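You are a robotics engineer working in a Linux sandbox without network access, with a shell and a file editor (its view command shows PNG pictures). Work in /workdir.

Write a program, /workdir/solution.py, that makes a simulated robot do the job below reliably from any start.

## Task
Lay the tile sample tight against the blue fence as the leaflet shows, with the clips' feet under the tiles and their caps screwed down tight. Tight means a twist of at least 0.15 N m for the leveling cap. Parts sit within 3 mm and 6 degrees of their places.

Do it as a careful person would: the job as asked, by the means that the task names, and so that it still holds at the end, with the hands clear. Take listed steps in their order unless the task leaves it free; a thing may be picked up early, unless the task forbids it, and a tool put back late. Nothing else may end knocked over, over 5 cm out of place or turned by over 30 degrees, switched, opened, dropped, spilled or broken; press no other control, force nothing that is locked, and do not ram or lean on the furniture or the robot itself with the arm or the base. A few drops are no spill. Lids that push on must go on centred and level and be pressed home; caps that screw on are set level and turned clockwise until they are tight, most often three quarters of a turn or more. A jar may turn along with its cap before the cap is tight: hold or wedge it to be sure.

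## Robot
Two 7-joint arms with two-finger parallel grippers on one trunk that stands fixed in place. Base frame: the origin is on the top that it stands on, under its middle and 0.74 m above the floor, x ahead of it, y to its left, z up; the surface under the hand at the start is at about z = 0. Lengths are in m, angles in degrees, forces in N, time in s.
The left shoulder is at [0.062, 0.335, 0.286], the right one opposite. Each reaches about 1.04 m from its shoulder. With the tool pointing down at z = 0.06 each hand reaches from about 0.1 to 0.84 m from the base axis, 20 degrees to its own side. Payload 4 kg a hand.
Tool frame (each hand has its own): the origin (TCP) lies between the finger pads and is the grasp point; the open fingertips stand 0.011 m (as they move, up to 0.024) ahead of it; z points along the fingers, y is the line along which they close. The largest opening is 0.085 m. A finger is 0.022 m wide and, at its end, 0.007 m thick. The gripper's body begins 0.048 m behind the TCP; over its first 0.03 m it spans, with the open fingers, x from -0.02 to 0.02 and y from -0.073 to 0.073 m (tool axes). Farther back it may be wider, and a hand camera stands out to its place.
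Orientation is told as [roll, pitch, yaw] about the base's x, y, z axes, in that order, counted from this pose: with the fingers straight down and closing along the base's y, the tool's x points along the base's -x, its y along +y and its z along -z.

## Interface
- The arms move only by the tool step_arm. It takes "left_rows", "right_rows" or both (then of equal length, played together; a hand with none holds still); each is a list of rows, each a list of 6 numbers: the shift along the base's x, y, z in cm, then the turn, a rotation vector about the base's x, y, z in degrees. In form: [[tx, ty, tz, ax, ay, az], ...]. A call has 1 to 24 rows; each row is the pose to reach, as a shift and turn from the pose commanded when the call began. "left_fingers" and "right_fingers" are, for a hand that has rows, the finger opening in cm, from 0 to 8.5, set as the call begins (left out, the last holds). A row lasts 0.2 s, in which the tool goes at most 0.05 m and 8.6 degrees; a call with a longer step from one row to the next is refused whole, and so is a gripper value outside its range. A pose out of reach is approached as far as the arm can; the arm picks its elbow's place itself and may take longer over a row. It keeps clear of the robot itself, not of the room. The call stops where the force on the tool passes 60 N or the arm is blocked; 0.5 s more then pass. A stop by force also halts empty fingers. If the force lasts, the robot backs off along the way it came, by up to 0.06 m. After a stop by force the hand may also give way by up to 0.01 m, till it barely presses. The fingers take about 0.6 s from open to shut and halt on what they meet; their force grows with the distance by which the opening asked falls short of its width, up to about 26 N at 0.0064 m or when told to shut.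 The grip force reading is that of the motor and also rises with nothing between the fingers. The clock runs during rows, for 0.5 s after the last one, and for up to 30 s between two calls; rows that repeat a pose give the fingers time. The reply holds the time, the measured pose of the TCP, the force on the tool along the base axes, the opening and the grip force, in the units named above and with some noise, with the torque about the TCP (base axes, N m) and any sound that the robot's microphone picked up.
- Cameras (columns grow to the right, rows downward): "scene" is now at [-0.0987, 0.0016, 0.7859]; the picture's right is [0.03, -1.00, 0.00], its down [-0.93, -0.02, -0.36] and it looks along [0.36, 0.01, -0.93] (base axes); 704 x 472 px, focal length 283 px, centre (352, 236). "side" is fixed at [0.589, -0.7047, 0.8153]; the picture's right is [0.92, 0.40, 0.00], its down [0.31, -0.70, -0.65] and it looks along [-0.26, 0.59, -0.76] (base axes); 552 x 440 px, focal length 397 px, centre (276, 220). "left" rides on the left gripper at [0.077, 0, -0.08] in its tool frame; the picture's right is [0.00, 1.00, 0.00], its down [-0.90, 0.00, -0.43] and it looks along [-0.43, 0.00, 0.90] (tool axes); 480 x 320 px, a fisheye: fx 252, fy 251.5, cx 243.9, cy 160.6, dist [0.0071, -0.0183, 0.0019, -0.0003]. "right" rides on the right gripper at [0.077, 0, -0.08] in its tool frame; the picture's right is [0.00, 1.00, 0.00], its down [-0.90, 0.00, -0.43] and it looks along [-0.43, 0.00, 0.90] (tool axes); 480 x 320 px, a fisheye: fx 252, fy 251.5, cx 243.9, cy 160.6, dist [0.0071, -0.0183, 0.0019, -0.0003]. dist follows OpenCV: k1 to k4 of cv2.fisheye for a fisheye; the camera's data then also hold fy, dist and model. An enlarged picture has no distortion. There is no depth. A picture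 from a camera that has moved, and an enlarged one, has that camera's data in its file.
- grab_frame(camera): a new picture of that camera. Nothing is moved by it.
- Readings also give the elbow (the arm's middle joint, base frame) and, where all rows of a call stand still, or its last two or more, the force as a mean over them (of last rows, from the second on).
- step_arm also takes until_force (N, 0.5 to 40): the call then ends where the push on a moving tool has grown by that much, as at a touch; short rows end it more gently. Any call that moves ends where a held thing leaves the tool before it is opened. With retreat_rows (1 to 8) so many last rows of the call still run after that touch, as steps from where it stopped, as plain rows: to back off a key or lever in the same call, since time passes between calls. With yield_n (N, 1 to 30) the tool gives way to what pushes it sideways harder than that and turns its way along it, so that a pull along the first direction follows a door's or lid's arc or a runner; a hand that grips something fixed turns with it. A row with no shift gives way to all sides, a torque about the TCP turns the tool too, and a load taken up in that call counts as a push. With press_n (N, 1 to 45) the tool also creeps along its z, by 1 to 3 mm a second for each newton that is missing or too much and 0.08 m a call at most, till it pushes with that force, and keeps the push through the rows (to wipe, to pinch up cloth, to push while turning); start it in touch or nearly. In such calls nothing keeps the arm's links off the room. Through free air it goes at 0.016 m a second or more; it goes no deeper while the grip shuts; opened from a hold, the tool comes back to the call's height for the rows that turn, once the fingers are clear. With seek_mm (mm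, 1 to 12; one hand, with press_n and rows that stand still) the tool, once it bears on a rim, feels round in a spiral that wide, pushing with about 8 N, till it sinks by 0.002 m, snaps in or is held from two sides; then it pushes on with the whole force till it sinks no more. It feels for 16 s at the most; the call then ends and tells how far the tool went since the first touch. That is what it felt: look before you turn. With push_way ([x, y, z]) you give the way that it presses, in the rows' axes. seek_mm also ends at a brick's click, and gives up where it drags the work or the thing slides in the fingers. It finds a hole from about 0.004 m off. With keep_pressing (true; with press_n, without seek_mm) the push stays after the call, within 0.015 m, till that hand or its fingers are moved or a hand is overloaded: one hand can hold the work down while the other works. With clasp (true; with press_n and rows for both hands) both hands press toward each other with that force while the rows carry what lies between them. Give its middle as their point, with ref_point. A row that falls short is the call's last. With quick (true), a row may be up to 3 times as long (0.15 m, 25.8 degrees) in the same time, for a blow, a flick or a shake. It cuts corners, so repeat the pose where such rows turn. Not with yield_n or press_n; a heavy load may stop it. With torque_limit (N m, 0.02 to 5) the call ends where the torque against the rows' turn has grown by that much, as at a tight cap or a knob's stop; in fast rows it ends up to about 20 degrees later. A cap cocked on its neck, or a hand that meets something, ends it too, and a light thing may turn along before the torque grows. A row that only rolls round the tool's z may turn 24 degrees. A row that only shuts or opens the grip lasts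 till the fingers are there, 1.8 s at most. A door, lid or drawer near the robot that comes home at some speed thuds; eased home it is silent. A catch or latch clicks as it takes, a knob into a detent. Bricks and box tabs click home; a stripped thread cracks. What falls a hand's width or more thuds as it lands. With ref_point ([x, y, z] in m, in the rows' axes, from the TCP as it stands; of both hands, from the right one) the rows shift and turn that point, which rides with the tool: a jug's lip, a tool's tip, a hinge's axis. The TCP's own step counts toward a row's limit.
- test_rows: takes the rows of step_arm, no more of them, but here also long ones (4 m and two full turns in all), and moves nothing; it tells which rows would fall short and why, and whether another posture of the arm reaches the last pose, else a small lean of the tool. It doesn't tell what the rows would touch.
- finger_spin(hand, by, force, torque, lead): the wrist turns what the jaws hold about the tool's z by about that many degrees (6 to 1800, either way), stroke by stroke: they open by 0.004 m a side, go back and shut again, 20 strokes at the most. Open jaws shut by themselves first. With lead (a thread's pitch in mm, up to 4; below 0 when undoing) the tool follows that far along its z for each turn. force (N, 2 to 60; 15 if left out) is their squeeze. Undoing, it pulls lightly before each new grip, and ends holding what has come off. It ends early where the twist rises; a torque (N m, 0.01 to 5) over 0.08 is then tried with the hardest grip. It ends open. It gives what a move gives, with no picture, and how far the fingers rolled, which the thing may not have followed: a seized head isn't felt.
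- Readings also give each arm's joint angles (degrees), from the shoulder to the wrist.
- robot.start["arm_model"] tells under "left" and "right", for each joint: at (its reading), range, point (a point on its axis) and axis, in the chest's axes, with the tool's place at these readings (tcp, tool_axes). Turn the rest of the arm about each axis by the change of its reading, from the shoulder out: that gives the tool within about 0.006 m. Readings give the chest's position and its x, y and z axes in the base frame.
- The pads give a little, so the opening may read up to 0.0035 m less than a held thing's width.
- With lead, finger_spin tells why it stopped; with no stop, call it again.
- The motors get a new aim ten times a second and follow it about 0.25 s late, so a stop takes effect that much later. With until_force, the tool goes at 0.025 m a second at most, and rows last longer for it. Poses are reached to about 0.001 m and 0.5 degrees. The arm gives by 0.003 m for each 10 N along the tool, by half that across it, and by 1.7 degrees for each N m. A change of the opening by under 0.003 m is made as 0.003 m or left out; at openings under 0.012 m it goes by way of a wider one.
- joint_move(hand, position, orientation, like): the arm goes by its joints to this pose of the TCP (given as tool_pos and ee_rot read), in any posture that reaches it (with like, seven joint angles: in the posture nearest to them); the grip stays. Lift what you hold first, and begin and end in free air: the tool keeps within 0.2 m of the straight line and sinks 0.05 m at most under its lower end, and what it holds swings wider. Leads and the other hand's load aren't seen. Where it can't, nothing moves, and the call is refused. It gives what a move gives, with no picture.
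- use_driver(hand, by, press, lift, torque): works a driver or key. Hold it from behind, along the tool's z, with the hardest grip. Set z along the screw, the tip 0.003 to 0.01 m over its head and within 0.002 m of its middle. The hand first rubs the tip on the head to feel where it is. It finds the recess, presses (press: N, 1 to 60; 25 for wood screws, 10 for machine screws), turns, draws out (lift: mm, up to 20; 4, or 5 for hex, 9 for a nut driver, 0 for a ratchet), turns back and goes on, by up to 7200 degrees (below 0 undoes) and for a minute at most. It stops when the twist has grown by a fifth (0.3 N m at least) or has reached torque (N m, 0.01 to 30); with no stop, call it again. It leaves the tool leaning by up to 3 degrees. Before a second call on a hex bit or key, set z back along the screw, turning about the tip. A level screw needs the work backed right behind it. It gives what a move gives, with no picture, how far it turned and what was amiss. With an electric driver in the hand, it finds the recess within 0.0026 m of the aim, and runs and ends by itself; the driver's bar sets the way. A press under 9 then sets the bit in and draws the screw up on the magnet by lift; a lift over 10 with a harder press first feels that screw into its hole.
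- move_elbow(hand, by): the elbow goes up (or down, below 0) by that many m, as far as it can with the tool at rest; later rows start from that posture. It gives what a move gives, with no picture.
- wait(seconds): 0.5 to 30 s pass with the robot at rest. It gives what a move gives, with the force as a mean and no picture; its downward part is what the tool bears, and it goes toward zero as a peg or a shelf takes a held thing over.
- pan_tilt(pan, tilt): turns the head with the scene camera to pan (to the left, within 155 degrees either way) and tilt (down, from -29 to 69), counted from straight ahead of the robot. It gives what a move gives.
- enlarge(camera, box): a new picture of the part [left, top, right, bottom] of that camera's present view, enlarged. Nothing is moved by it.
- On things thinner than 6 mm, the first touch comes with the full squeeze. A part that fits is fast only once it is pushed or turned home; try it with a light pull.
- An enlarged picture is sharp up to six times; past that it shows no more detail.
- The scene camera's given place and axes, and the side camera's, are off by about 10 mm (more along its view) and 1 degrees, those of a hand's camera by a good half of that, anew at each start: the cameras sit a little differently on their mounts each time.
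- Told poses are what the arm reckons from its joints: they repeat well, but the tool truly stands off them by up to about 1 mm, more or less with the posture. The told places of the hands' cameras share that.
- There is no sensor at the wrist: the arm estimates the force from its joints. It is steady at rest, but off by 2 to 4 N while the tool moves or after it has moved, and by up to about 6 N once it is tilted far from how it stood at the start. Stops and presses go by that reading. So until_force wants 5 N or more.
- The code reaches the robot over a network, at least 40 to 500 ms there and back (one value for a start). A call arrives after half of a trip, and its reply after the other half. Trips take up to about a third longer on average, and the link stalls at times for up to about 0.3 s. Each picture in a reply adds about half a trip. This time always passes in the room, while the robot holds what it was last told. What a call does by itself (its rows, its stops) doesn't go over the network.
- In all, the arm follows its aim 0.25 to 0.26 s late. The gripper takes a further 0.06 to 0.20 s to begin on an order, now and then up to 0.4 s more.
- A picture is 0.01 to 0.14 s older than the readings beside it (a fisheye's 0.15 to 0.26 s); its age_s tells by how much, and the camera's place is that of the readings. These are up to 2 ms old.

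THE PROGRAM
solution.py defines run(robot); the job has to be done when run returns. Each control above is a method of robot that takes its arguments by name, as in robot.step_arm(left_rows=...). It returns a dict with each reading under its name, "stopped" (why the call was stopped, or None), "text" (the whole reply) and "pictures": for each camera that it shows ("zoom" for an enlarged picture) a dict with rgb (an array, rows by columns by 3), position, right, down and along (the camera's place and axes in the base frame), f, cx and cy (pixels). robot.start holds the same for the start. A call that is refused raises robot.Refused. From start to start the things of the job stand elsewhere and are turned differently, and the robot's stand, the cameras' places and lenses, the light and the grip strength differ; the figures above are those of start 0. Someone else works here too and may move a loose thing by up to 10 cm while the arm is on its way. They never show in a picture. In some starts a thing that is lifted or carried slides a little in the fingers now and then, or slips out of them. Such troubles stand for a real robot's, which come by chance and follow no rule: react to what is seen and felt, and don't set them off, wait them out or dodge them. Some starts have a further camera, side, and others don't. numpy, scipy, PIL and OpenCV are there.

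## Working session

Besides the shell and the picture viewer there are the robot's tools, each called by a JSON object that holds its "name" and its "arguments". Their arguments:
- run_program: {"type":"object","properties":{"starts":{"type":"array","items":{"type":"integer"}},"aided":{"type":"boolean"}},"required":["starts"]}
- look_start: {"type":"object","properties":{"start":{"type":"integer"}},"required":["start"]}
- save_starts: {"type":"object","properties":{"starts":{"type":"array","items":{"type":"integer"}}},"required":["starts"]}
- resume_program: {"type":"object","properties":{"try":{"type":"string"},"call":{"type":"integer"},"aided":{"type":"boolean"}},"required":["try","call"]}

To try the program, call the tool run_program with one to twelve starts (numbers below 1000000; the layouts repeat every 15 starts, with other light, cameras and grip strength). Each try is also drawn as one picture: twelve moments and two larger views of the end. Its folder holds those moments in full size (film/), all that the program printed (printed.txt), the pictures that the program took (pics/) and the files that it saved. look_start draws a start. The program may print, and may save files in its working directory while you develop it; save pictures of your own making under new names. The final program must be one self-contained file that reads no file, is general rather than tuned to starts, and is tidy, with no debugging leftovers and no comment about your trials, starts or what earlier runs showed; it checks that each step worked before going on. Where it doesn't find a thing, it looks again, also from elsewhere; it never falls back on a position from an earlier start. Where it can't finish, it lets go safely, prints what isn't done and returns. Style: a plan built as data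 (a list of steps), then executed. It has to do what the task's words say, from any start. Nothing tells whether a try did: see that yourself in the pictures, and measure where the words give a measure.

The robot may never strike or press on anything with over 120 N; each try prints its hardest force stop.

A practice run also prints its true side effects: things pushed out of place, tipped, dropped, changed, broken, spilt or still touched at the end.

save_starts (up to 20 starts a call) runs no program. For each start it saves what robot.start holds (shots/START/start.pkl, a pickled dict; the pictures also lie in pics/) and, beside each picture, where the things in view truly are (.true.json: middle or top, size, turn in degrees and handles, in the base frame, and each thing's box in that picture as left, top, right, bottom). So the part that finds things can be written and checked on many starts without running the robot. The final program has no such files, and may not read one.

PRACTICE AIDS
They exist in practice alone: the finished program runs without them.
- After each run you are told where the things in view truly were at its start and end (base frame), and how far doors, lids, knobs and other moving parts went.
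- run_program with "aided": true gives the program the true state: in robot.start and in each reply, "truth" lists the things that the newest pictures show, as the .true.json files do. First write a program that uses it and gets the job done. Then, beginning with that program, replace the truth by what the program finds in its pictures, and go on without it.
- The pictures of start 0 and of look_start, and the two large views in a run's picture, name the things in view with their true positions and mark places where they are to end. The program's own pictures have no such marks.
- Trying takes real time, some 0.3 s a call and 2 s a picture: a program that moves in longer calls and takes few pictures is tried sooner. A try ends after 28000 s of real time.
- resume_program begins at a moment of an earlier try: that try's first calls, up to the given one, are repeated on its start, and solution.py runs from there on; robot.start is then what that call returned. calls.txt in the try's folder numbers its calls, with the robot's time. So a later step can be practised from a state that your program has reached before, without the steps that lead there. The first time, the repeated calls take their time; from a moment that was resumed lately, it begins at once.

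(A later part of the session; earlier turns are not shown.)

```bash
cd /workdir && cat src/30_room.py src/40_arm.py
```

```text
# ------------------------------------------------------------------------- reach and obstacles

SIDES = {"left": 1, "right": -1}
UPPER_ARM, FOREARM, HAND = 0.4208, 0.3143, 0.3095
ARM_RADIUS = 0.047
WIDE_OPEN = 0.070
CRUISE = 0.072          # a hand and its load travel no lower than this
HOVER = CRUISE + 0.012  # from here a hand looks at a part before taking it
ABOVE_ALL = 0.31        # nothing on or near the table is as tall


def shoulder(side):
    return np.array([0.06, 0.33 * SIDES[side], 0.286])


def parking_pose(side):
    x, y, _ = shoulder(side) + apply(turn(z=40 * SIDES[side]), [0.44, 0, 0])
    return flat(x, y, 0.34, -50 * SIDES[side]) @ DOWN


class Posture:
    """How an arm reaches each of several tool poses, with its elbow straight up."""

    def __init__(self, side, poses):
        poses = np.reshape(poses, (-1, 4, 4))
        self.wrists = poses[:, :3, 3] - HAND * poses[:, :3, 2]
        x, y, z = (self.wrists - shoulder(side)).T
        span = np.sqrt(x * x + y * y + z * z)

        def corner(a, b, opposite):
            return np.arccos(np.clip((a * a + b * b - opposite ** 2) / (2 * a * b), -1, 1))

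        swing = np.arctan2(y, x)
        pitch = np.arctan2(np.hypot(x, y), z) - corner(UPPER_ARM, span, FOREARM)
        bend = np.pi - corner(UPPER_ARM, FOREARM, span)
        upper = Rotation.from_euler("ZY", np.c_[swing, pitch])
        self.elbows = shoulder(side) + upper.apply([0, 0, UPPER_ARM])
        forearm = Rotation.from_euler("ZY", np.c_[swing, pitch + bend]).as_matrix()
        w = forearm.transpose(0, 2, 1) @ poses[:, :3, :3] * [-1, -1, 1]
        twist, nod = np.arctan2(w[:, 1, 2], w[:, 0, 2]), np.arccos(np.clip(w[:, 2, 2], -1, 1))
        roll = np.arctan2(w[:, 2, 1], -w[:, 2, 0])
        s = SIDES[side]
        self.joints = np.degrees(np.c_[-s * swing, pitch, 0 * pitch, bend, s * twist, nod, s * roll])
        swing, _, _, bend, twist, nod, roll = abs(self.joints).T
        self.possible = ((swing < 165) & (bend > 14) & (bend < 143.5) & (twist < 125)
                         & (nod > 5) & (nod < 110) & (roll < 168))
        near_limits = [(bend - 133) / 10, (38 - bend) / 15, (roll - 135) / 20, (20 - nod) / 15,
                       (twist - 80) / 40]
        self.strain = np.where(self.possible, (np.maximum(near_limits, 0) ** 2).sum(0), np.inf)

    def is_smooth(self):
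        """Whether the arm can go through the poses one after the other."""
        return self.possible.all() and abs(np.diff(self.joints[:, 6])).max(initial=0) < 60


def line(a, b, step=0.02):
    return np.linspace(a, b, int(np.linalg.norm(np.subtract(b, a)) / step) + 2)


def robot_bodies(side):
    """What of the robot itself is in this arm's way, as (points, distance to keep) pairs."""
    other = "left" if side == "right" else "right"
    parked = Posture(other, parking_pose(other))
    joints = [shoulder(other), parked.elbows[0], parked.wrists[0]]
    columns = [line(shoulder(s) * [1, 1, 0], shoulder(s) + [0, 0, 0.02], 0.015) for s in SIDES]
    return [(post(0.052, 0.0, 0.06, 0.012), 0.010),
            (filled((-0.115, 0.08), (-0.03, 0.03), (0.095, 0.115), 0.015), 0.012),
            (line([0, 0, 0.06], [0, 0, 0.10]), 0.045),
            (line([0, 0, 0.11], [-0.16, 0, 0.74]), 0.034),
            (np.vstack(columns), 0.060),
            (np.vstack([line(a, b) for a, b in zip(joints, joints[1:])]), 0.08),
            (line(parked.wrists[0], parking_pose(other)[:3, 3] + [0, 0, 0.06]), 0.12)]


def leaflet_cloud():
    up = spread(0, 1, 0.065)
    faces = [np.c_[foot + (-LEAFLET_LEAN - foot) * up, 0 * up, LEAFLET_HEIGHT * up]
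             for foot in (0.0, -0.07, -0.13, -LEAFLET_DEPTH)]
    return np.vstack([np.vstack(faces) + [0, y, 0] for y in spread(-0.21, 0.21, 0.02)])


def within(polygon, points):
    """How far each point lies inside a convex polygon; negative outside."""
    sides = np.roll(polygon, -1, 0) - polygon
    inward = sides[:, ::-1] * [-1, 1] / np.maximum(np.linalg.norm(sides, axis=1, keepdims=True), 1e-9)
    return ((np.asarray(points)[..., None, :2] - polygon) * inward).sum(-1).min(-1)


def box_distance(points, boxes):
    outside = np.maximum(np.maximum(boxes[:, 0] - points[:, None], points[:, None] - boxes[:, 1]), 0)
    return np.sqrt((outside ** 2).sum(-1).min(1))


@dataclass
class Load:
    """A part in a hand."""
    kind: Kind
    grip: np.ndarray        # the tool's pose in the part's frame


def extremes(gap, load=None):
    """The corners of the hand and of what it holds, in the tool frame."""
    points = [corners(b) for b in hand_boxes(gap)]
    if load:
        points.append(apply(inv(load.grip), corners(load.kind.bounds)))
    return np.vstack(points)


def raised(pose, height, gap, load=None, way=UP):
    """The pose, shifted along `way` till the hand's lowest point is at this height."""
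    return shift(*way / way[2] * (height - apply(pose, extremes(gap, load))[:, 2].min())) @ pose


class Obstacles:
    """All that one arm has to keep clear of."""

    def __init__(self, side, board, leaflet, table, clouds):
        self.side, self.board, self.table = side, board, table
        tall = robot_bodies(side) + [(apply(leaflet, leaflet_cloud()), 0.018)]
        fences = np.vstack([filled(*f, (FENCE_TOP, FENCE_TOP), 0.007) for f in FENCES])
        groups = tall + [(cloud, 0.0025) for cloud in [apply(board, fences), *clouds]]
        self.points = np.vstack([points for points, _ in groups])
        self.margins = np.concatenate([np.full(len(points), margin) for points, margin in groups])
        self.tree = cKDTree(self.points)
        self.tall = np.arange(len(self.points)) < sum(len(points) for points, _ in tall)
        own_column = np.linalg.norm(self.points[:, :2] - shoulder(side)[:2], axis=1) < 0.001
        self.tall &= ~own_column

    def over_ground(self, points):
        """Whether the points are above the bed and the table, and high up where the table ends."""
        x, y, _ = apply(inv(self.board), points).T
        over_bed = (abs(x - np.mean(BED[0])) < np.ptp(BED[0]) / 2 + 0.005) \
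            & (abs(y - np.mean(BED[1])) < np.ptp(BED[1]) / 2 + 0.005)
        ground = np.where(within(self.table, points) < -0.09, 0.28, RIB_TOP * over_bed)
        return (points[:, 2] > ground + 0.0005).all()

    def room(self, poses, gap, load=None, wanted=0.0):
        """The least spare distance of the arm to any obstacle; the search ends below `wanted`."""
        boxes, outermost = hand_boxes(gap), extremes(gap)
        posture = Posture(self.side, poses)
        least = 0.05
        for pose, wrist, elbow in zip(np.reshape(poses, (-1, 4, 4)), posture.wrists, posture.elbows):
            if not self.over_ground(np.vstack([apply(pose, outermost), wrist - [0, 0, ARM_RADIUS]])):
                return -1.0
            near = self.tree.query_ball_point(apply(pose, [0, 0, -0.06]), 0.24)
            local = apply(inv(pose), self.points[near])
            spare = [box_distance(local, boxes) - self.margins[near]]
            if load:
                spare.append(box_distance(apply(load.grip, local), load.kind.bounds[None]) - self.margins[near])
            for a, b in ((apply(pose, [0, 0, -0.19]), wrist), (wrist, elbow)):
                offsets = self.points[self.tall] - a
                along = np.clip(offsets @ (b - a) / ((b - a) @ (b - a)), 0, 1)
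                distance = np.linalg.norm(offsets - along[:, None] * (b - a), axis=1)
                spare.append(distance - self.margins[self.tall] - ARM_RADIUS)
            least = min(least, np.concatenate(spare).min())
            if least < wanted:
                break
        return least

    def can_descend(self, pose, gap, way=UP):
        """Whether the hand can come down to this pose, and leave it, along `way`."""
        path = [pose] + straight(pose, raised(pose, HOVER, gap, way=way), 0.012)
        return Posture(self.side, path).possible.all() and self.room(path, gap) >= 0


# ---------------------------------------------------------------------------------------- paths

def straight(start, goal, step=0.04, angle=7.5, least=1):
    """Evenly spaced poses after `start`, up to `goal`."""
    way, about = goal[:3, 3] - start[:3, 3], turn_vector(goal @ inv(start))
    n = int(max(least, np.ceil(np.linalg.norm(way) / step), np.ceil(np.linalg.norm(about) / angle)))
    return [placed(turn(*about * i / n) @ start, start[:3, 3] + way * i / n) for i in range(1, n + 1)]


def polar(side, pose):
    """A tool pose as seen from the shoulder: the wrist's bearing and distance, the tool's height,
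    its lean (two numbers) and its roll."""
    x, y, _ = apply(pose, [0, 0, -HAND]) - shoulder(side)
    bearing = np.degrees(np.arctan2(y, x))
    local = turn(z=-bearing) @ pose @ DOWN
    tip = tipping(local)
    return np.array([bearing, np.hypot(x, y), pose[2, 3], tip[0], tip[1], heading(turn(*-tip) @ local)])


def sweep(side, start, goal, turns, bulge, height, outermost):
    """A path round the shoulder that keeps the hand's outermost points above `height`."""
    a, b = polar(side, start), polar(side, goal)
    b[5] = a[5] + wrap(b[5] - a[5]) + 360 * turns
    share = np.linspace(0, 1, 240)
    bearing, radius, z, tip_x, tip_y, roll = (a + share[:, None] * (b - a)).T
    radius = np.maximum(radius + bulge * np.sin(np.pi * share), min(a[1], b[1], 0.255))
    swing = Rotation.from_rotvec(np.outer(bearing, [0, 0, 1]), degrees=True)
    rotations = (swing * Rotation.from_rotvec(np.c_[tip_x, tip_y, 0 * z], degrees=True)
                 * Rotation.from_rotvec(np.outer(roll, [0, 0, 1]), degrees=True))
    poses = np.tile(np.eye(4), (len(z), 1, 1))
    poses[:, :3, :3] = rotations.as_matrix() @ DOWN[:3, :3]
    z = np.maximum(z, height - (poses[:, 2, :3] @ outermost.T).min(1))
    stretch = max(0.70, *(np.linalg.norm(apply(pose, [0, 0, -HAND]) - shoulder(side)) for pose in (start, goal)))
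    radius = np.minimum(radius, np.sqrt(stretch ** 2 - (z - HAND * poses[:, 2, 2] - shoulder(side)[2]) ** 2))
    poses[:, :3, 3] = shoulder(side) + swing.apply(np.outer(radius, [1, 0, 0])) + HAND * poses[:, :3, 2]
    poses[:, 2, 3] = z
    effort = np.maximum(np.linalg.norm(np.diff(poses[:, :3, 3], axis=0), axis=1) / 0.04,
                        np.degrees((rotations[1:] * rotations[:-1].inv()).magnitude()) / 7.0)
    done = np.r_[0, np.cumsum(effort + 1e-9)]
    rows = np.searchsorted(done, np.linspace(0, done[-1], int(done[-1]) + 2)[1:-1])
    return [poses[0], *poses[rows], poses[-1]]


def legs(start, goal):
    """A straight stretch of a path with a pause at either end, so that no corner is cut."""
    return [start, *straight(start, goal), goal] if np.linalg.norm((goal - start)[:3, 3]) > 0.002 else []


def routes(obstacles, start, goal, gap, load):
    """Yields free paths from one pose to another, the plainest first: up, across and down."""
    side, outermost = obstacles.side, extremes(gap, load)

    def aloft(pose):
        return max(pose, raised(pose, CRUISE, gap, load), key=lambda p: p[2, 3])

    def link(a, b, turns, bulge=0.0, height=CRUISE):
        across = sweep(side, a, b, turns, bulge, height, outermost)
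        path = legs(a, across[0]) + across[1:] + legs(across[-1], b)
        free = (Posture(side, path[min(2, len(path) - 1):]).is_smooth()
                and obstacles.room(path, gap, load, wanted) >= wanted)
        return path if free else None

    def any_link(a, b):
        return link(a, b, 0) or link(a, b, 1) or link(a, b, -1)

    first, last = aloft(start), aloft(goal)
    up, down = legs(start, first), legs(last, goal)
    wanted = min(0.010, obstacles.room([first, last], gap, load, -1.0) - 0.002)
    detours = itertools.product((0, 1, -1), (0, -0.07, 0.07, -0.15, 0.15), (CRUISE, 0.14, 0.21))
    for detour in sorted(detours, key=lambda d: 0.02 * abs(d[0]) + 0.6 * abs(d[1]) + d[2]):
        path = link(first, last, *detour)
        if path:
            yield up + path + down

    # In a tight spot, grow trees of free paths out from both ends till they meet.
    random = np.random.default_rng(0)
    heads, tails = [(first, up)], [(last, down)]
    for i in range(400):
        tree = (heads, tails)[i % 2]
        pose, known = tree[random.integers(len(tree))]
        stop = aloft(placed(turn(z=random.normal(0, 35)) @ pose, pose[:3, 3] + random.normal(0, 0.07, 3)))
        if Posture(side, stop).strain[0] > 2 or obstacles.room([stop], gap, load) < wanted:
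            continue
        path = any_link(pose, stop) if tree is heads else any_link(stop, pose)
        if path:
            tree.append((stop, known + path + [stop] if tree is heads else [stop] + path + known))
            pairs = [(tree[-1], tail) for tail in tails] if tree is heads else [(head, tree[-1]) for head in heads]
            for (a, before), (b, after) in sorted(pairs, key=lambda pair: apart(pair[0][0], pair[1][0]))[:3]:
                path = any_link(a, b)
                if path:
                    yield before + path + after

# ----------------------------------------------------------------------------------------- arms

class Setback(Exception):
    """Something went otherwise than planned; the step can be tried again."""


class Dropped(Setback):
    """The part is no longer in the hand."""


class Askew(Setback):
    """The part has slid in the hand."""


class Arm:
    """One arm with its hand and camera."""

    def __init__(self, robot, side):
        self.robot, self.side = robot, side
        self.note(robot.start)
        self.aim = self.pose                    # the pose last commanded
        self.lens = robot.start["pictures"][side]
        self.camera = inv(self.pose) @ View.told_pose(self.lens)
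        self.mount = np.eye(4)                  # the camera's error of mounting
        self.table_colour = USUAL_TABLE_COLOUR
        self.board = None                       # the board's pose as this arm reckons it
        self.load = None
        self.parked = False
        self.way_out = UP                       # how the hand leaves the spot where it is

    def note(self, reply):
        pose = shift(*reply[self.side + "_tool_pos"])
        pose[:3, :3] = Rotation.from_euler("xyz", reply[self.side + "_ee_rot"], degrees=True).as_matrix()
        self.pose = pose @ DOWN
        self.gap = reply[self.side + "_finger_gap"]
        self.twist = reply[self.side + "_torque"][2]
        self.joints = np.array(reply[self.side + "_joint angles"])
        self.elbow = np.array(reply[self.side + "_elbow"])

    def rows(self, poses, base):
        rows, last = [], np.zeros(3)
        for pose in poses:
            about = turn_vector(pose @ inv(base))
            other_way = about * (1 - 360 / max(np.linalg.norm(about), 1e-9))
            last = min(about, other_way, key=lambda v: np.linalg.norm(v - last))
            rows.append(np.r_[100 * (pose - base)[:3, 3], last].round(4).tolist())
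        return {self.side + "_rows": rows}

    def play(self, poses, base, gap=None, **options):
        """Goes through the poses, taking `base` for the present one. True if a limit in the options ends it."""
        if gap is not None:
            options[self.side + "_fingers"] = round(100 * gap, 2)
        self.parked = False
        for first in range(0, len(poses), 24):
            reply = self.robot.step_arm(**self.rows(poses[first:first + 24], base), **options)
            self.note(reply)
            base = self.aim = poses[first:first + 24][-1]
            stopped = reply["stopped"] or ""
            if stopped or "press_n" in options:
                self.aim = self.pose
            if self.load and ("left the tool" in stopped or self.gap < self.load.kind.width - 0.006):
                raise Dropped(f"the {self.load.kind.name} slipped out of the fingers")
            if "asked" in stopped:
                return True
            if stopped:
                raise Setback(f"the {self.side} arm {stopped}")
        return False

    def follow(self, path, gap=None):
        """Moves through free air and comes to rest."""
        # The joints stick a little, so only half of a small gap between aim and pose is to be trusted.
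        near = np.linalg.norm((self.aim - self.pose)[:3, 3]) < 0.0015
        halfway = straight(self.pose, self.aim, angle=180, least=2)[0]
        self.play(path + path[-1:], halfway if near else self.pose, gap)
        miss = inv(path[-1]) @ self.pose
        if np.linalg.norm(miss[:3, 3]) > 0.004 or np.linalg.norm(turn_vector(miss)) > 2.5:
            self.aim = self.pose
            raise Setback(f"the {self.side} arm fell short of its pose")

    def glide(self, goal, gap=None, step=0.03):
        self.follow(straight(self.pose, goal, step), gap)

    def settle(self, goal):
        """Moves to a pose close by, and once more if it misses it by much."""
        self.glide(goal, step=0.015)
        if apart(self.pose, goal) > 0.0008:
            self.glide(goal)

    def bear(self, way, step=0.002, **options):
        """Shifts the tool from its commanded pose, as it must while it touches something."""
        return self.play(straight(self.aim, shift(*way) @ self.aim, step), self.aim, **options)

    def lower(self, depth, force=6.0):
        """Sinks by `depth`, against its way out, or till it meets something. Returns how far it stopped short."""
        bottom, way = self.pose[2, 3] - depth, self.way_out / self.way_out[2]
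        for _ in range(4):
            before = self.pose[2, 3]
            if not self.bear(way * (bottom - before), 0.004, until_force=force):
                break
            if before - self.pose[2, 3] < 0.0015 or self.pose[2, 3] - bottom < 0.0025:
                break
            self.bear(way * 0.0008)       # the force reading wanders, so a touch has to repeat
        return self.pose[2, 3] - bottom

    def fingers(self, gap):
        self.play([self.aim], self.aim, gap)

    def release(self, gap):
        self.load = None
        self.fingers(gap)

    def rise(self, height=CRUISE):
        goal = raised(self.pose, height, self.gap, self.load, self.way_out)
        if goal[2, 3] > self.pose[2, 3] + 0.001:
            self.glide(goal, step=0.02)
        self.way_out = UP

    def can_follow(self, path):
        picked = np.unique(np.linspace(0, len(path) - 1, 24).round().astype(int))
        reply = self.robot.test_rows(**self.rows([path[i] for i in picked], self.pose))
        return "every row is in reach" in reply["text"]

    def mend_posture(self):
        """Brings the elbow back up if it has wandered aside."""
        if Posture(self.side, self.pose).elbows[0, 2] - self.elbow[2] > 0.02:
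            self.note(self.robot.move_elbow(hand=self.side, by=0.2))
            self.aim = self.pose

    def is_twisted(self):
        """Whether the joints hold the tool in another way than the paths are planned for."""
        return abs(self.joints[2]) > 95 or abs(self.joints[4]) > 150 or self.joints[5] < -15 or self.joints[1] < -8

    def withdraw(self, goal):
        """Goes to a pose high above everything, and gets the joints as the paths are planned for."""
        self.rise(ABOVE_ALL)
        paths = [sweep(self.side, self.pose, goal, turns, 0, ABOVE_ALL, extremes(self.gap)) for turns in (0, 1, -1)]
        for path in [] if self.is_twisted() else paths:
            posture = Posture(self.side, path[min(4, len(path) - 1):])
            if posture.is_smooth() and abs(posture.joints[0, 6] - self.joints[6]) < 100 and self.can_follow(path):
                return self.follow(path)
        self.rise(ABOVE_ALL + 0.09)
        high = shift(z=0.08) @ goal
        angles = Rotation.from_matrix((high @ DOWN)[:3, :3]).as_euler("xyz", degrees=True)
        self.note(self.robot.joint_move(hand=self.side, position=high[:3, 3].tolist(), orientation=angles.tolist(),
                                        like=Posture(self.side, high).joints[0].tolist()))
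        self.aim = self.pose
        self.glide(goal)

    def picture(self, around=None, half=None):
        """A picture of the hand's camera: plain, or enlarged to `half` pixels round a point."""
        def as_view(picture):
            return View(picture, self.pose, self.pose @ self.camera).correct(self.mount)

        if half is None:
            view = as_view(self.robot.grab_frame(camera=self.side)["pictures"][self.side])
        else:
            frame = as_view(self.lens).frame(around, half)
            view = as_view(self.robot.enlarge(camera=self.side, box=frame)["pictures"]["zoom"])
        view.set_table_colour(self.table_colour)
        return view.hide([apply(self.pose, corners(b)) for b in hand_boxes(self.gap)[:BOXES_IN_SIGHT]])

    def close_view(self, part):
        """A picture that shows a part near the fingers as large as it can."""
        if part.kind is GREEN:
            return self.picture()
        return self.picture(part.middle, 240 if part.kind is CREAM else 105)
```

```bash
cd /workdir && sed -n 108,160p src/20_vision.py; cat src/50_bench.py
```

```text
            r, g, b = np.moveaxis(smooth / self.table_colour + 0.04, -1, 0)
            total = r + g + b
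            warm, cool = np.log(r / g), np.log(b / g)
            lit = ramp(total, 0.55, 0.8)
            self.maps = {
                "red": ramp((r - np.maximum(g, b)) / total, 0.05, 0.14),
                "yellow": ramp((np.minimum(r, g) - b) / total, 0.04, 0.13),
                "green": ramp(-warm, 0.12, 0.20) * ramp(-cool, -0.36, -0.28) * lit,
                "blue": ramp(cool - warm, 0.55, 0.80) * ramp(cool, 0.33, 0.45),
                "cream": (ramp(total, 3.3, 3.9) * ramp(cool, 0.04, 0.10) * ramp(-cool, -0.34, -0.27)
                          * ramp(warm, -0.22, -0.15)),
                "table": ramp(-abs(warm), -0.09, -0.05) * ramp(-abs(cool), -0.13, -0.08) * lit}
        return self.maps[colour]


class TopView:
    """A square of a level plane, drawn as seen from straight above."""

    def __init__(self, view, middle, half, z, cell=0.004):
        self.view, self.cell = view, cell
        self.corner = np.asarray(middle[:2]) - half
        steps = np.arange(int(2 * half / cell)) * cell
        x, y = np.meshgrid(self.corner[0] + steps, self.corner[1] + steps)
        self.pixels = view.project(np.dstack([x, y, np.full_like(x, z)]))
        self.clear = view.read(view.clear, self.pixels)

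    def draw(self, colour):
        return self.view.read(self.view.likeness(colour), self.pixels) * self.clear

    def point(self, cell):
        return self.corner + np.asarray(cell) * self.cell

    def stencil(self, rectangles, yaw, half, grow=0.0):
        """The (x range, y range) rectangles, turned about the middle of a square image."""
        n = int(half / self.cell)
        image = np.zeros((2 * n + 1,) * 2, np.uint8)
        for xs, ys in rectangles:
            points = box((xs[0] - grow, xs[1] + grow), (ys[0] - grow, ys[1] + grow), [0])
            cells = apply(turn(z=yaw), points[[0, 1, 3, 2]])[:, :2] / self.cell + n
            cv2.fillConvexPoly(image, (cells * 16).round().astype(np.int32), 1, shift=4)
        return image.astype(np.float32)

    def match(self, colour, rectangles, yaws, least):
        """Yields, the best first, the (x, y, yaw) where the rectangles have that colour and
        their surroundings don't."""
        image = self.draw(colour)
        half = max(np.hypot(x, y) for xs, ys in rectangles for x in xs for y in ys) + 0.03

        def mean(kernel):
            kernel = kernel / kernel.sum()
            seen = cv2.filter2D(self.clear, -1, kernel, borderType=cv2.BORDER_CONSTANT)
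            total = cv2.filter2D(image, -1, kernel, borderType=cv2.BORDER_CONSTANT)
            return total / np.maximum(seen, 0.6)


# ---------------------------------------------------------------------------- the robot's bench

# A point of the board to look at, the tool's height and the angle of the last joint.
CALIBRATION_VIEWS = [*(((0.05, 0.08, 0), 0.22, roll) for roll in (-110, 0, 110)),
                     ((-0.01, 0.245, 0), 0.095, 110), ((0.014, 0.008, 0), 0.095, 110),
                     ((0.014, 0.008, 0), 0.095, -50), ((0.1775, -0.01, 0), 0.095, -110)]


@dataclass(frozen=True)
class Place:
    """Where a part belongs, in the board's frame."""
    kind: Kind
    x: float
    y: float
    z: float

    @property
    def pose(self):
        return shift(self.x, self.y, self.z)


def on_board(board, point, margin=0.0):
    return all(low - margin < value < high + margin for value, (low, high) in zip(apply(inv(board), point), BED))


class Bench:
    """What the robot knows of its table, and how it looks at it and gets about over it."""

    def __init__(self, robot):
        self.robot = robot
        self.arms = [Arm(robot, side) for side in SIDES]
        self.board = None
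        self.leaflet = self.table = None        # in the board's frame
        self.loose = []                         # the parts on the table
        self.laid = {}                          # place -> its part's pose in the board's frame

    # Getting about

    def outline_of_table(self):
        return apply(self.board, self.table)[:, :2]

    def obstacles(self, arm, without=()):
        board = self.board if arm.board is None else arm.board
        clouds = [part.cloud for part in self.loose if part not in without]
        clouds += [apply(board @ pose, place.kind.cloud) for place, pose in self.laid.items() if place not in without]
        return Obstacles(arm.side, board, board @ self.leaflet, self.outline_of_table(), clouds)

    def effort(self, arm, poses):
        """A measure of how far and how awkward each pose is for this arm."""
        poses = np.reshape(poses, (-1, 4, 4))
        posture = Posture(arm.side, poses)
        swap = any(not other.parked for other in self.arms if other is not arm)
        across = np.maximum(0, -SIDES[arm.side] * poses[:, 1, 3] - 0.08)
        return (posture.strain + np.linalg.norm(poses[:, :3, 3] - arm.pose[:3, 3], axis=1)
                + abs(posture.joints[:, 6] - arm.joints[6]) / 400 + 0.5 * swap + 5 * across)

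    def by_ease(self, options):
        """Sorts (drawback, arm, pose, ...) options, drops those out of reach, and leaves off the drawback."""
        costs = np.array([option[0] for option in options], float)
        for arm in self.arms:
            own = [i for i, option in enumerate(options) if option[1] is arm]
            if own:
                costs[own] += self.effort(arm, [options[i][2] for i in own])
        return [options[i][1:] for i in np.argsort(costs)[:np.isfinite(costs).sum()]]

    def route(self, arm, goal, gap):
        """A free path that the arm can follow, or None."""
        arm.mend_posture()
        paths = routes(self.obstacles(arm), arm.pose, goal, gap, arm.load)
        return next(filter(arm.can_follow, itertools.islice(paths, 6)), None)

    def travel(self, arm, goal, gap=None):
        """Takes a hand to a pose through free air, with the other one out of the way."""
        for other in self.arms:
            if other is not arm:
                self.park(other)
        if gap is not None and abs(gap - arm.gap) > 0.003:
            arm.rise()
        path = self.route(arm, goal, max(arm.gap, gap or 0))
        if path is None and not arm.parked:
            self.park(arm)
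            path = self.route(arm, goal, max(arm.gap, gap or 0))
        if path is None:
            raise Setback(f"the {arm.side} hand has no free way")
        arm.follow(path, gap)

    def park(self, arm):
        """Takes a hand out of the way of the other one and of the head's view."""
        if not arm.parked:
            goal = parking_pose(arm.side)
            path = self.route(arm, goal, arm.gap) if self.leaflet is not None else None
            if path:
                arm.follow(path)
            else:
                arm.withdraw(goal)
            if arm.is_twisted():
                arm.withdraw(goal)
            arm.parked = True

    # Looking

    def view_point(self, point, height, arms=None, yaws=range(0, 360, 20), roll=None):
        """Brings a hand's camera to where it has a good view of the point. Returns the arm."""
        options = []
        for arm in arms or self.arms:
            stands = list(itertools.product(yaws, (0.2, 0.45, -0.1), (0, 0.4, -0.4, 0.8, -0.8), (1, 1.5)))
            poses = [flat(*point[:2], height * up, yaw) @ shift(back * height, aside * height) @ DOWN
                     for yaw, back, aside, up in stands]
            rolls = Posture(arm.side, poses).joints[:, 6]
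            options += [(2 * abs(back - 0.2) + 2 * abs(aside) + up + (0 if roll is None else abs(r - roll) / 60), arm, pose)
                        for pose, r, (_, back, aside, up) in zip(poses, rolls, stands)]
        obstacles = functools.cache(self.obstacles)
        for arm, pose in self.by_ease(options):
            if obstacles(arm).room([pose], WIDE_OPEN) > 0.012:
                self.travel(arm, pose, WIDE_OPEN)
                return arm
        raise Setback("no hand can look there")

    def overview(self, pan=0):
        """A picture of the whole table from the head, set right by the board's screws."""
        for arm in self.arms:
            self.park(arm)
        self.robot.pan_tilt(pan=pan, tilt=68)
        view = View(self.robot.grab_frame(camera="scene")["pictures"]["scene"], np.eye(4))
        known = any(arm.board is not None for arm in self.arms)
        board = self.board if known else find_board(view)
        if board is None:
            raise Setback("the blue fence is not in sight")
        middle = apply(board, BOARD_MIDDLE)
        frame = view.frame(middle, 0.24 * view.focal[0] / np.linalg.norm(middle - view.origin))
        close = View(self.robot.enlarge(camera="scene", box=frame)["pictures"]["zoom"], np.eye(4))
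        close.set_table_colour(view.set_table_colour(table_colour([view], board)))
        screws = find_screws(close, board)
        if len(screws) < 3:
            raise Setback("the screws of the fence are not in sight")
        mount, self.board, _ = solve_mount([(close, screws)], board, view.origin, known)
        view.correct(mount)
        hull = find_table(view, self.board)
        self.table = apply(inv(self.board), np.c_[hull, np.zeros(len(hull))])
        self.leaflet = inv(self.board) @ find_leaflet(view, self.board)
        return view

    def calibrate(self, arm):
        """Learns how a hand's camera truly sits, and where the board is, from views of the screws."""
        board, views = self.board, []
        for spot, height, roll in CALIBRATION_VIEWS:
            self.view_point(apply(board, spot), height, [arm], roll=roll)
            views.append(arm.picture())
            if height > 0.15:
                arm.table_colour = table_colour(views, board)
            for view in views:
                view.set_table_colour(arm.table_colour)
            sightings = [(view, find_screws(view, board)) for view in views]
            if sum(len(found) for _, found in sightings) >= 6:
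                arm.mount, board, miss = solve_mount(sightings, self.board, arm.camera[:3, 3])
        if sum(bool(found) for _, found in sightings) < len(views) - 2 or miss > 0.001:
            raise Setback(f"the {arm.side} camera doesn't show the fence's screws well")
        self.board = arm.board = board

    def note_parts(self, view, middle, half):
        """Brings the list of loose parts up to date with a picture. Returns those that it shows."""
        view.hide([apply(self.board @ self.leaflet, LEAFLET_HULL)], grow=3)
        seen = []
        for found in find_parts(view, middle, half, self.loose):
            if on_board(self.board, found.middle) or within(self.outline_of_table(), found.middle) < 0:
                continue
            same = [part for part in self.loose if part.kind is found.kind and part not in seen
                    and apart(part.pose, found.pose) < 0.9 * min(part.kind.size[:2])]
            part = min(same, key=lambda p: apart(p.pose, found.pose), default=found)
            part.pose = found.pose @ turn(z=heading(part.pose) - heading(found.pose)
                                          - wrap(heading(part.pose) - heading(found.pose), part.kind.period))
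            seen.append(part)
        self.loose = seen + [part for part in self.loose if part not in seen and not is_gone(view, part)]
        return seen

    def look(self, arm, point, wide=False):
        return self.note_parts(arm.picture(point, 240) if wide else arm.picture(), point, 0.2)

    def search(self, kind):
        """Looks for one more part of this kind: from the head, then with the hands where it sees least."""
        known = list(self.loose)

        def enough():
            return any(part.kind is kind and part not in known for part in self.loose)

        view = self.overview()
        middle = apply(self.board, BOARD_MIDDLE)
        self.note_parts(view, middle, 0.7)
        spots = middle * [1, 1, 0] + filled((-0.6, 0.6), (-0.6, 0.6), (0, 0), 0.12)
        patch = filled((-0.06, 0.06), (-0.06, 0.06), (0, 0), 0.02)
        spots = [spot for spot in spots if within(self.outline_of_table(), spot) > 0.03
                 and not on_board(self.board, spot, 0.02) and apply(inv(self.board @ self.leaflet), spot)[0] > 0.03]
        hidden = [1 - view.read(view.likeness("table"), view.project(spot + patch)).mean() for spot in spots]
        for i in np.argsort(hidden)[::-1]:
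            if enough():
                return
            try:
                self.look(self.view_point(spots[i], 0.18), spots[i], wide=kind is CREAM)
            except Setback:
                continue
        if not enough():
            raise Trouble(f"no {kind.name} is to be found where a hand can take it")

    def hide_laid(self, view, arm, kinds):
        """Leaves the laid clips' stems or the laid caps out of a picture's measurements."""
        view.hide([apply(arm.board @ pose, np.vstack(place.kind.pieces[-1 - (place.kind is CAP):])[::3])
                   for place, pose in self.laid.items() if place.kind in kinds], grow=4)

    def measure(self, place, view, arm, model=None, freedoms=ON_A_LEVEL):
        """Updates a laid part's pose from a picture. False if it doesn't show there."""
        model = model or place.kind
        result = fit([view], model, arm.board @ self.laid[place], freedoms, doubt=0.005)
        if result.good:
            self.laid[place] = inv(arm.board) @ result.pose
        return result.good
```

```bash
cd /workdir && cat src/60_handling.py
```

```text
# --------------------------------------------------------------------------- taking and carrying

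THREAD_START = 0.035        # the height of a cap's underside where its thread takes
PITCH = 0.0025
STROKE = 230.0              # one turn of the wrist on a cap
STAND_OFF = 0.006           # fingers that are to push a tile come down this far from it
PUSHING_GAPS = (WIDE_OPEN, 0.020)       # for a tile's long side and for its end
CLIP_RUN = 0.024            # a clip is set down this far out from its place


@dataclass(eq=False)
class Grip:
    """A way to hold a part that stands upright."""
    pose: np.ndarray        # of the tool, in the part's frame
    opening: float
    drawback: float
    tilt: float


def grip_pose(kind, yaw, tilt, offset=0.0):
    """The tool's pose that brings the pads onto the part, leaning about the line of closing."""
    tip, pose = fingertip(kind.width), turn(y=tilt) @ DOWN
    pad = apply(pose, filled((-0.011, 0.011), (0, 0), (tip - 0.037, tip), 0.002))
    z = max(kind.grip_height - pad[:, 2].mean(), kind.collar - pad[:, 2].min())
    touching = pad[pad[:, 2] + z < kind.size[2]]
    return turn(z=yaw) @ shift(offset - touching[:, 0].mean(), 0, z) @ pose


def grips_on(kind):
    tilts = (0, 12, -12, 24, -24, 34, -34, 44, -44)
    if kind.is_tile:
        ways = itertools.product((90, -90), tilts, (0, 0.015, -0.015, 0.03, -0.03), (0, 0.009))
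    else:
        ways = itertools.product(range(0, 360, 15), tilts, [0], (0, 0.009))
    return [Grip(grip_pose(kind, yaw, tilt, offset), kind.opening - narrower,
                 (tilt / 25) ** 2 + abs(tilt) / 40 + 30 * abs(offset) + 50 * narrower
                 + 0.4 * abs(np.sin(np.radians(yaw))) * (kind is CLIP), tilt)
            for yaw, tilt, offset, narrower in ways]


GRIPS = {kind: grips_on(kind) for kind in KINDS}


def pushing_poses(gap):
    """Tool poses that touch a tile's edge with the fingers' sides, each with its drawback.

    Their frame lies under the middle of that edge, with x pointing away from the tile."""
    tip = fingertip(gap)
    for yaw, tilt in itertools.product((0, 180), (0, 12, -12, 24, -24, 34, -34)):
        pose = turn(z=yaw) @ turn(y=tilt) @ DOWN
        pad = apply(pose, filled((-0.011, 0.011), (0, 0), (tip - 0.037, tip), 0.001))
        z = 0.003 - pad[:, 2].min()
        yield shift(-pad[pad[:, 2] + z <= GREEN.size[2], 0].min(), 0, z) @ pose, (tilt / 20) ** 2 + abs(tilt) / 30


def letting_go(kind):
    """The opening that lets a part go."""
    return kind.width + (0.007 if kind.is_tile else 0.011)


def landings(place):
    """Where a part may be set down on its way to its place, as (pose on the board, drawback) pairs."""
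    if place.kind is CAP:
        return [(flat(place.x, place.y, THREAD_START, yaw), 0.0) for yaw in range(0, 360, 15)]
    offsets = [(CLIP_RUN, 0.0)] if place.kind is CLIP else [(x, 0.004) for x in (0.016, 0.023, 0.030, 0.036)]
    return [(shift(x, y) @ place.pose @ turn(z=yaw), 5 * x) for x, y in offsets for yaw in (0, 180)]


def circling(pose, axis, angle, step=22.0, sink=0.0):
    """The poses that turn the tool round the plumb line through a point. Only a plain roll may be fast."""
    rolls = lean(pose) < 2.0 and np.linalg.norm(pose[:2, 3] - axis[:2]) < 0.002
    n = int(np.ceil(abs(angle) / (step if rolls else min(step, 8.0))))
    return [shift(*axis[:2], -sink * i / n) @ turn(z=angle * i / n) @ shift(*-axis[:2]) @ pose for i in range(1, n + 1)]


def stroke_strain(side, poses):
    """How far each pose is from having the wrist wound up for a clockwise stroke."""
    return abs(Posture(side, poses).joints[:, 6] + SIDES[side] * STROKE / 2) / 20


@dataclass
class Grasp:
    arm: Arm
    part: Part
    grip: Grip
    direct: bool            # whether the part can go to its place in this grip

    @property
    def pose(self):
        return self.part.pose @ self.grip.pose

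    @property
    def way_out(self):
        return -self.pose[:3, 2]

    def above(self, height):
        return raised(self.pose, height, self.grip.opening, way=self.way_out)


class Handler(Bench):
    """Takes parts from the table and carries them."""

    def landing_costs(self, arm, place, grips):
        """For each tool pose on the part (rows), the cost of each landing (columns)."""
        poses, drawbacks = zip(*landings(place))
        tools = arm.board @ np.array(poses)[None] @ np.array(grips)[:, None]
        costs = Posture(arm.side, tools).strain + (stroke_strain(arm.side, tools) if place.kind is CAP else 0)
        return costs.reshape(len(grips), -1) + drawbacks

    def landing(self, arm, place, grip):
        """The part's best free landing in this grip, or None."""
        costs = self.landing_costs(arm, place, [grip])[0]
        obstacles, gap = self.obstacles(arm), letting_go(place.kind)
        for i in np.argsort(costs)[:min(8, np.isfinite(costs).sum())]:
            pose = arm.board @ landings(place)[i][0]
            if place.kind is CAP:
                free = self.can_screw(arm, place, pose @ grip)
            else:
                run = shift(*(arm.board @ place.pose - pose)[:3, 3] * (place.kind is CLIP))
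                free = obstacles.can_descend(pose @ grip, gap) and obstacles.room([run @ pose @ grip], gap) >= 0
            if free:
                return pose
        return None

    def can_screw(self, arm, place, pose):
        """Whether the hand can come down on a cap in this pose and make a whole stroke from it."""
        obstacles, gap = self.obstacles(arm, [place, Place(CLIP, place.x, place.y, BED_TOP)]), letting_go(CAP)
        path = circling(pose, apply(arm.board, place.pose[:3, 3]), -STROKE)
        return Posture(arm.side, path).is_smooth() and obstacles.can_descend(pose, gap) and obstacles.room(path, gap) >= 0

    def choose(self, place):
        """The easiest way to take one of the loose parts that fit this place, or None."""
        grips, options = GRIPS[place.kind], []
        poses, drawbacks = np.array([g.pose for g in grips]), np.array([g.drawback for g in grips])
        upright = np.array([abs(g.tilt) <= (12 if place.kind is CAP else 24) for g in grips])
        for arm in self.arms:
            onward = np.where(upright, self.landing_costs(arm, place, poses).min(1), np.inf)
            for part in (p for p in self.loose if p.kind is place.kind):
                costs = self.effort(arm, part.pose @ poses) + drawbacks
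                options += [(cost, Grasp(arm, part, grip, direct))
                            for direct, extra in ((True, onward), (False, 3.5))
                            for cost, grip in zip(costs + extra, grips) if np.isfinite(cost)]
        obstacles = functools.cache(lambda arm, part: self.obstacles(arm, [part]))
        can_land = functools.cache(lambda arm, grip: self.landing(arm, place, grip.pose) is not None)
        for _, grasp in sorted(options, key=lambda option: option[0]):
            if (obstacles(grasp.arm, grasp.part).can_descend(grasp.pose, grasp.grip.opening, grasp.way_out)
                    and (not grasp.direct or can_land(grasp.arm, grasp.grip))):
                return grasp
        return None

    def shove(self, arm, pose, gap, way, distance, back=0.005):
        """Comes down beside a tile, pushes it along `way` with the fingers' sides, and backs off."""
        self.travel(arm, shift(z=0.012) @ pose, gap)
        if arm.lower(arm.pose[2, 3] - pose[2, 3]) > 0.003:
            raise Setback("the fingers came down on a tile")
        arm.bear(way * (distance - way @ (arm.pose - pose)[:3, 3]), 0.003, until_force=22)
        arm.bear(way * -back, 0.005)

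    def rakes(self, part):
        """Yields the free ways to push a loose tile to where a hand can take it."""
        kind, options = part.kind, []
        for yaw, distance in itertools.product((0, 90, 180, 270), (0.04, 0.08, 0.12)):
            edge = part.pose @ turn(z=yaw) @ shift(kind.size[yaw // 90 % 2] / 2 + STAND_OFF)
            gap, way = PUSHING_GAPS[yaw // 90 % 2], -edge[:3, 0]
            ends = shift(*way * distance) @ part.pose @ np.array([g.pose for g in GRIPS[kind] if g.drawback < 0.01])
            after = min(Posture(arm.side, ends).strain.min() for arm in self.arms)
            options += [(after + 3 * distance + drawback, arm, edge @ pose, gap, way, distance, ends)
                        for arm in self.arms for pose, drawback in pushing_poses(gap)]
        obstacles = functools.cache(lambda arm: self.obstacles(arm, [part]))
        for arm, pose, gap, way, distance, ends in self.by_ease(options):
            path = straight(pose, shift(*way * (distance + STAND_OFF)) @ pose, 0.015)
            swept = np.vstack([part.cloud + way * d for d in spread(0.01, distance, 0.01)])
            if (obstacles(arm).tree.query(swept)[0].min() > 0.008 and within(self.outline_of_table(), swept).min() > 0
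                    and not any(on_board(self.board, point) for point in swept[::5])
                    and obstacles(arm).can_descend(pose, gap) and Posture(arm.side, path).is_smooth()
                    and obstacles(arm).room(path, gap) >= 0
                    and any(obstacles(other).can_descend(end, kind.opening) for other in self.arms for end in ends)):
                yield arm, pose, gap, way, distance

    def rake(self, part):
        """Pushes a tile that no hand can take to where one can. False if there is no way to."""
        for confirmed in (False, True):
            arm, pose, gap, way, distance = next(self.rakes(part), [None] * 5) if part.kind.is_tile else [None] * 5
            if arm is None:
                return confirmed
            if not confirmed:
                self.travel(arm, raised(pose, HOVER + 0.02, gap, way=-pose[:3, 2]), gap)
                if part not in self.look(arm, part.middle, wide=True):
                    self.loose = [other for other in self.loose if other is not part]
                    return True
        self.shove(arm, pose, gap, way, distance + STAND_OFF)
        part.pose = shift(*way * distance) @ part.pose
        arm.rise()
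        return True

    def approach(self, place):
        """Brings a hand over a part for this place, and returns the grasp that its camera confirms."""
        seen, looker = [], None
        for _ in range(10):
            grasp = self.choose(place)
            if grasp is None:
                if not any(self.rake(part) for part in list(self.loose) if part.kind is place.kind):
                    self.search(place.kind)
                continue
            arm, part, hover = grasp.arm, grasp.part, grasp.above(HOVER)
            if (arm is looker and part in seen and apart(arm.pose, hover) < 0.03
                    and np.linalg.norm(turn_vector(hover @ inv(arm.pose))) < 35):
                return grasp
            self.travel(arm, hover, grasp.grip.opening)
            seen, looker = self.look(arm, part.middle, wide=part.kind is CREAM), arm
            if part not in seen:
                seen = self.look(self.view_point(part.middle, 0.19, [arm]), part.middle, wide=part.kind is CREAM)
                if part not in seen and part in self.loose:
                    self.loose.remove(part)
        raise Setback(f"no {place.kind.name} stays in sight")

    def take(self, grasp):
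        arm, part, kind = grasp.arm, grasp.part, grasp.part.kind
        hover, clear = grasp.above(HOVER), kind.size[2] + 0.006
        arm.way_out = grasp.way_out
        arm.follow(straight(arm.pose, hover) + straight(hover, grasp.above(clear), 0.02), grasp.grip.opening)
        result = fit([arm.close_view(part)], kind, part.pose, doubt=0.004)
        if result.agreement < 0.6 or apart(result.pose, part.pose) > 0.005:
            raise Setback(f"the {kind.name} is no longer where it was")
        if kind is not CAP:
            part.pose = result.pose
        else:
            part.pose = placed(part.pose, result.pose[:3, 3])
        if apart(arm.pose, grasp.above(clear)) > 0.001:
            arm.settle(grasp.above(clear))
        if arm.lower(arm.pose[2, 3] - grasp.pose[2, 3]) > 0.003:
            raise Setback(f"the fingers met something beside the {kind.name}")
        grip = inv(part.pose) @ arm.pose
        arm.fingers(0)
        if abs(arm.gap - kind.width) > 0.003:
            raise Setback(f"the fingers didn't close on the {kind.name}")
        arm.load = Load(kind, placed(grip, grip[:3, 3] - grip[:3, 1] * (grip[:3, 1] @ grip[:3, 3])))
        self.loose.remove(part)
        arm.rise()

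    def fetch(self, place):
        """Takes a part in a grip that can bring it to this place. Returns the arm and the landing."""
        for _ in range(3):
            grasp = self.approach(place)
            self.take(grasp)
            landing = self.landing(grasp.arm, place, grasp.arm.load.grip) if grasp.direct else None
            if landing is not None:
                return grasp.arm, landing
            self.put_aside(grasp.arm, place)
        raise Setback(f"no grip brings the {place.kind.name} to its place")

    def carry(self, arm, pose, aside=0.0):
        """Carries the load to above a pose and measures how it lies in the hand. Returns the picture."""
        load = arm.load
        hover = raised(pose @ load.grip, CRUISE, arm.gap, load)
        self.travel(arm, shift(*-aside * hover[:3, 0] * [1, 1, 0]) @ hover)
        held = Part(load.kind, arm.pose @ inv(load.grip))
        view = arm.close_view(held)
        if load.kind is CAP:
            self.hide_laid(view, arm, [CAP])
        x, y, z = view.carrier[:3, :3].T

        def fitted(slide, pitch, spin):
            freedoms = [np.r_[slide * x, 0, 0, 0], np.r_[0.0007 * y, 0, 0, 0], np.r_[slide * z / 2, 0, 0, 0],
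                        np.r_[0, 0, 0, pitch * y], np.r_[0, 0, 0, spin * held.pose[:3, 2] * (load.kind is CLIP)]]
            return fit([view], load.kind, held.pose, np.array(freedoms), doubt=0.003 + slide)

        firm, slid = fitted(0.0006, 0.3, 2.0), fitted(0.006, 8.0, 8.0)
        result = slid if slid.agreement > firm.agreement + 0.15 else firm
        if result.agreement < 0.6:
            raise Askew(f"the {load.kind.name} lies askew in the hand")
        load.grip = inv(result.pose) @ view.carrier
        if load.kind is CAP and lean(load.grip) < 2.5:
            load.grip = turn(*-tipping(load.grip @ DOWN)) @ load.grip
        return view

    def set_down(self, arm, pose, clearance):
        """Lowers the load to a pose from `clearance` above it. Returns how much higher it came to rest."""
        arm.settle(shift(z=clearance) @ pose @ arm.load.grip)
        return arm.lower(clearance + 0.001) - 0.001

    def free_spot(self, arm, place):
        """A pose on the table for the load, from which a plain grip takes it to its place."""
        kind, grip = arm.load.kind, arm.load.grip
        points = np.array([p for p in filled((0.08, 0.60), (-0.52, 0.52), (0, 0), 0.04)
                           if within(self.outline_of_table(), p) > 0.04 + kind.size[1] / 2
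                           and not on_board(self.board, p, 0.03)])
        spots = np.array([flat(*p, yaw) for p in points for yaw in range(0, 360, 30)])
        plain = [g for g in GRIPS[kind] if g.drawback < 0.01][::12 if kind is CAP else 1]
        takers = [(other, g) for other in self.arms for g in plain if self.landing(other, place, g.pose) is not None]
        onward = np.array([Posture(other.side, spots @ g.pose).strain + 0.3 * (other is not arm) for other, g in takers])
        costs = self.effort(arm, spots @ grip) + onward.min(0, initial=9.0)
        obstacles = {other: self.obstacles(other) for other in self.arms}
        for i in np.argsort(costs)[:np.isfinite(costs).sum()]:
            cloud = apply(spots[i], kind.cloud)
            if (obstacles[arm].tree.query(cloud)[0].min() > 0.025
                    and not any(on_board(self.board, p, 0.015) for p in apply(spots[i], corners(kind.bounds)))
                    and obstacles[arm].can_descend(spots[i] @ grip, kind.opening)
                    and (not takers or any(obstacles[other].can_descend(spots[i] @ g.pose, g.opening + 0.01)
                                           for other, g in takers))):
                return spots[i]
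        raise Trouble(f"there is no free spot for the {kind.name}")

    def put_aside(self, arm, place):
        """Sets the load down on a free spot of the table."""
        kind = arm.load.kind
        spot = self.free_spot(arm, place)
        with contextlib.suppress(Askew):
            self.carry(arm, spot)
        self.set_down(arm, spot, 0.015)
        arm.release(kind.opening)
        self.loose.append(Part(kind, spot))
        arm.rise()
```

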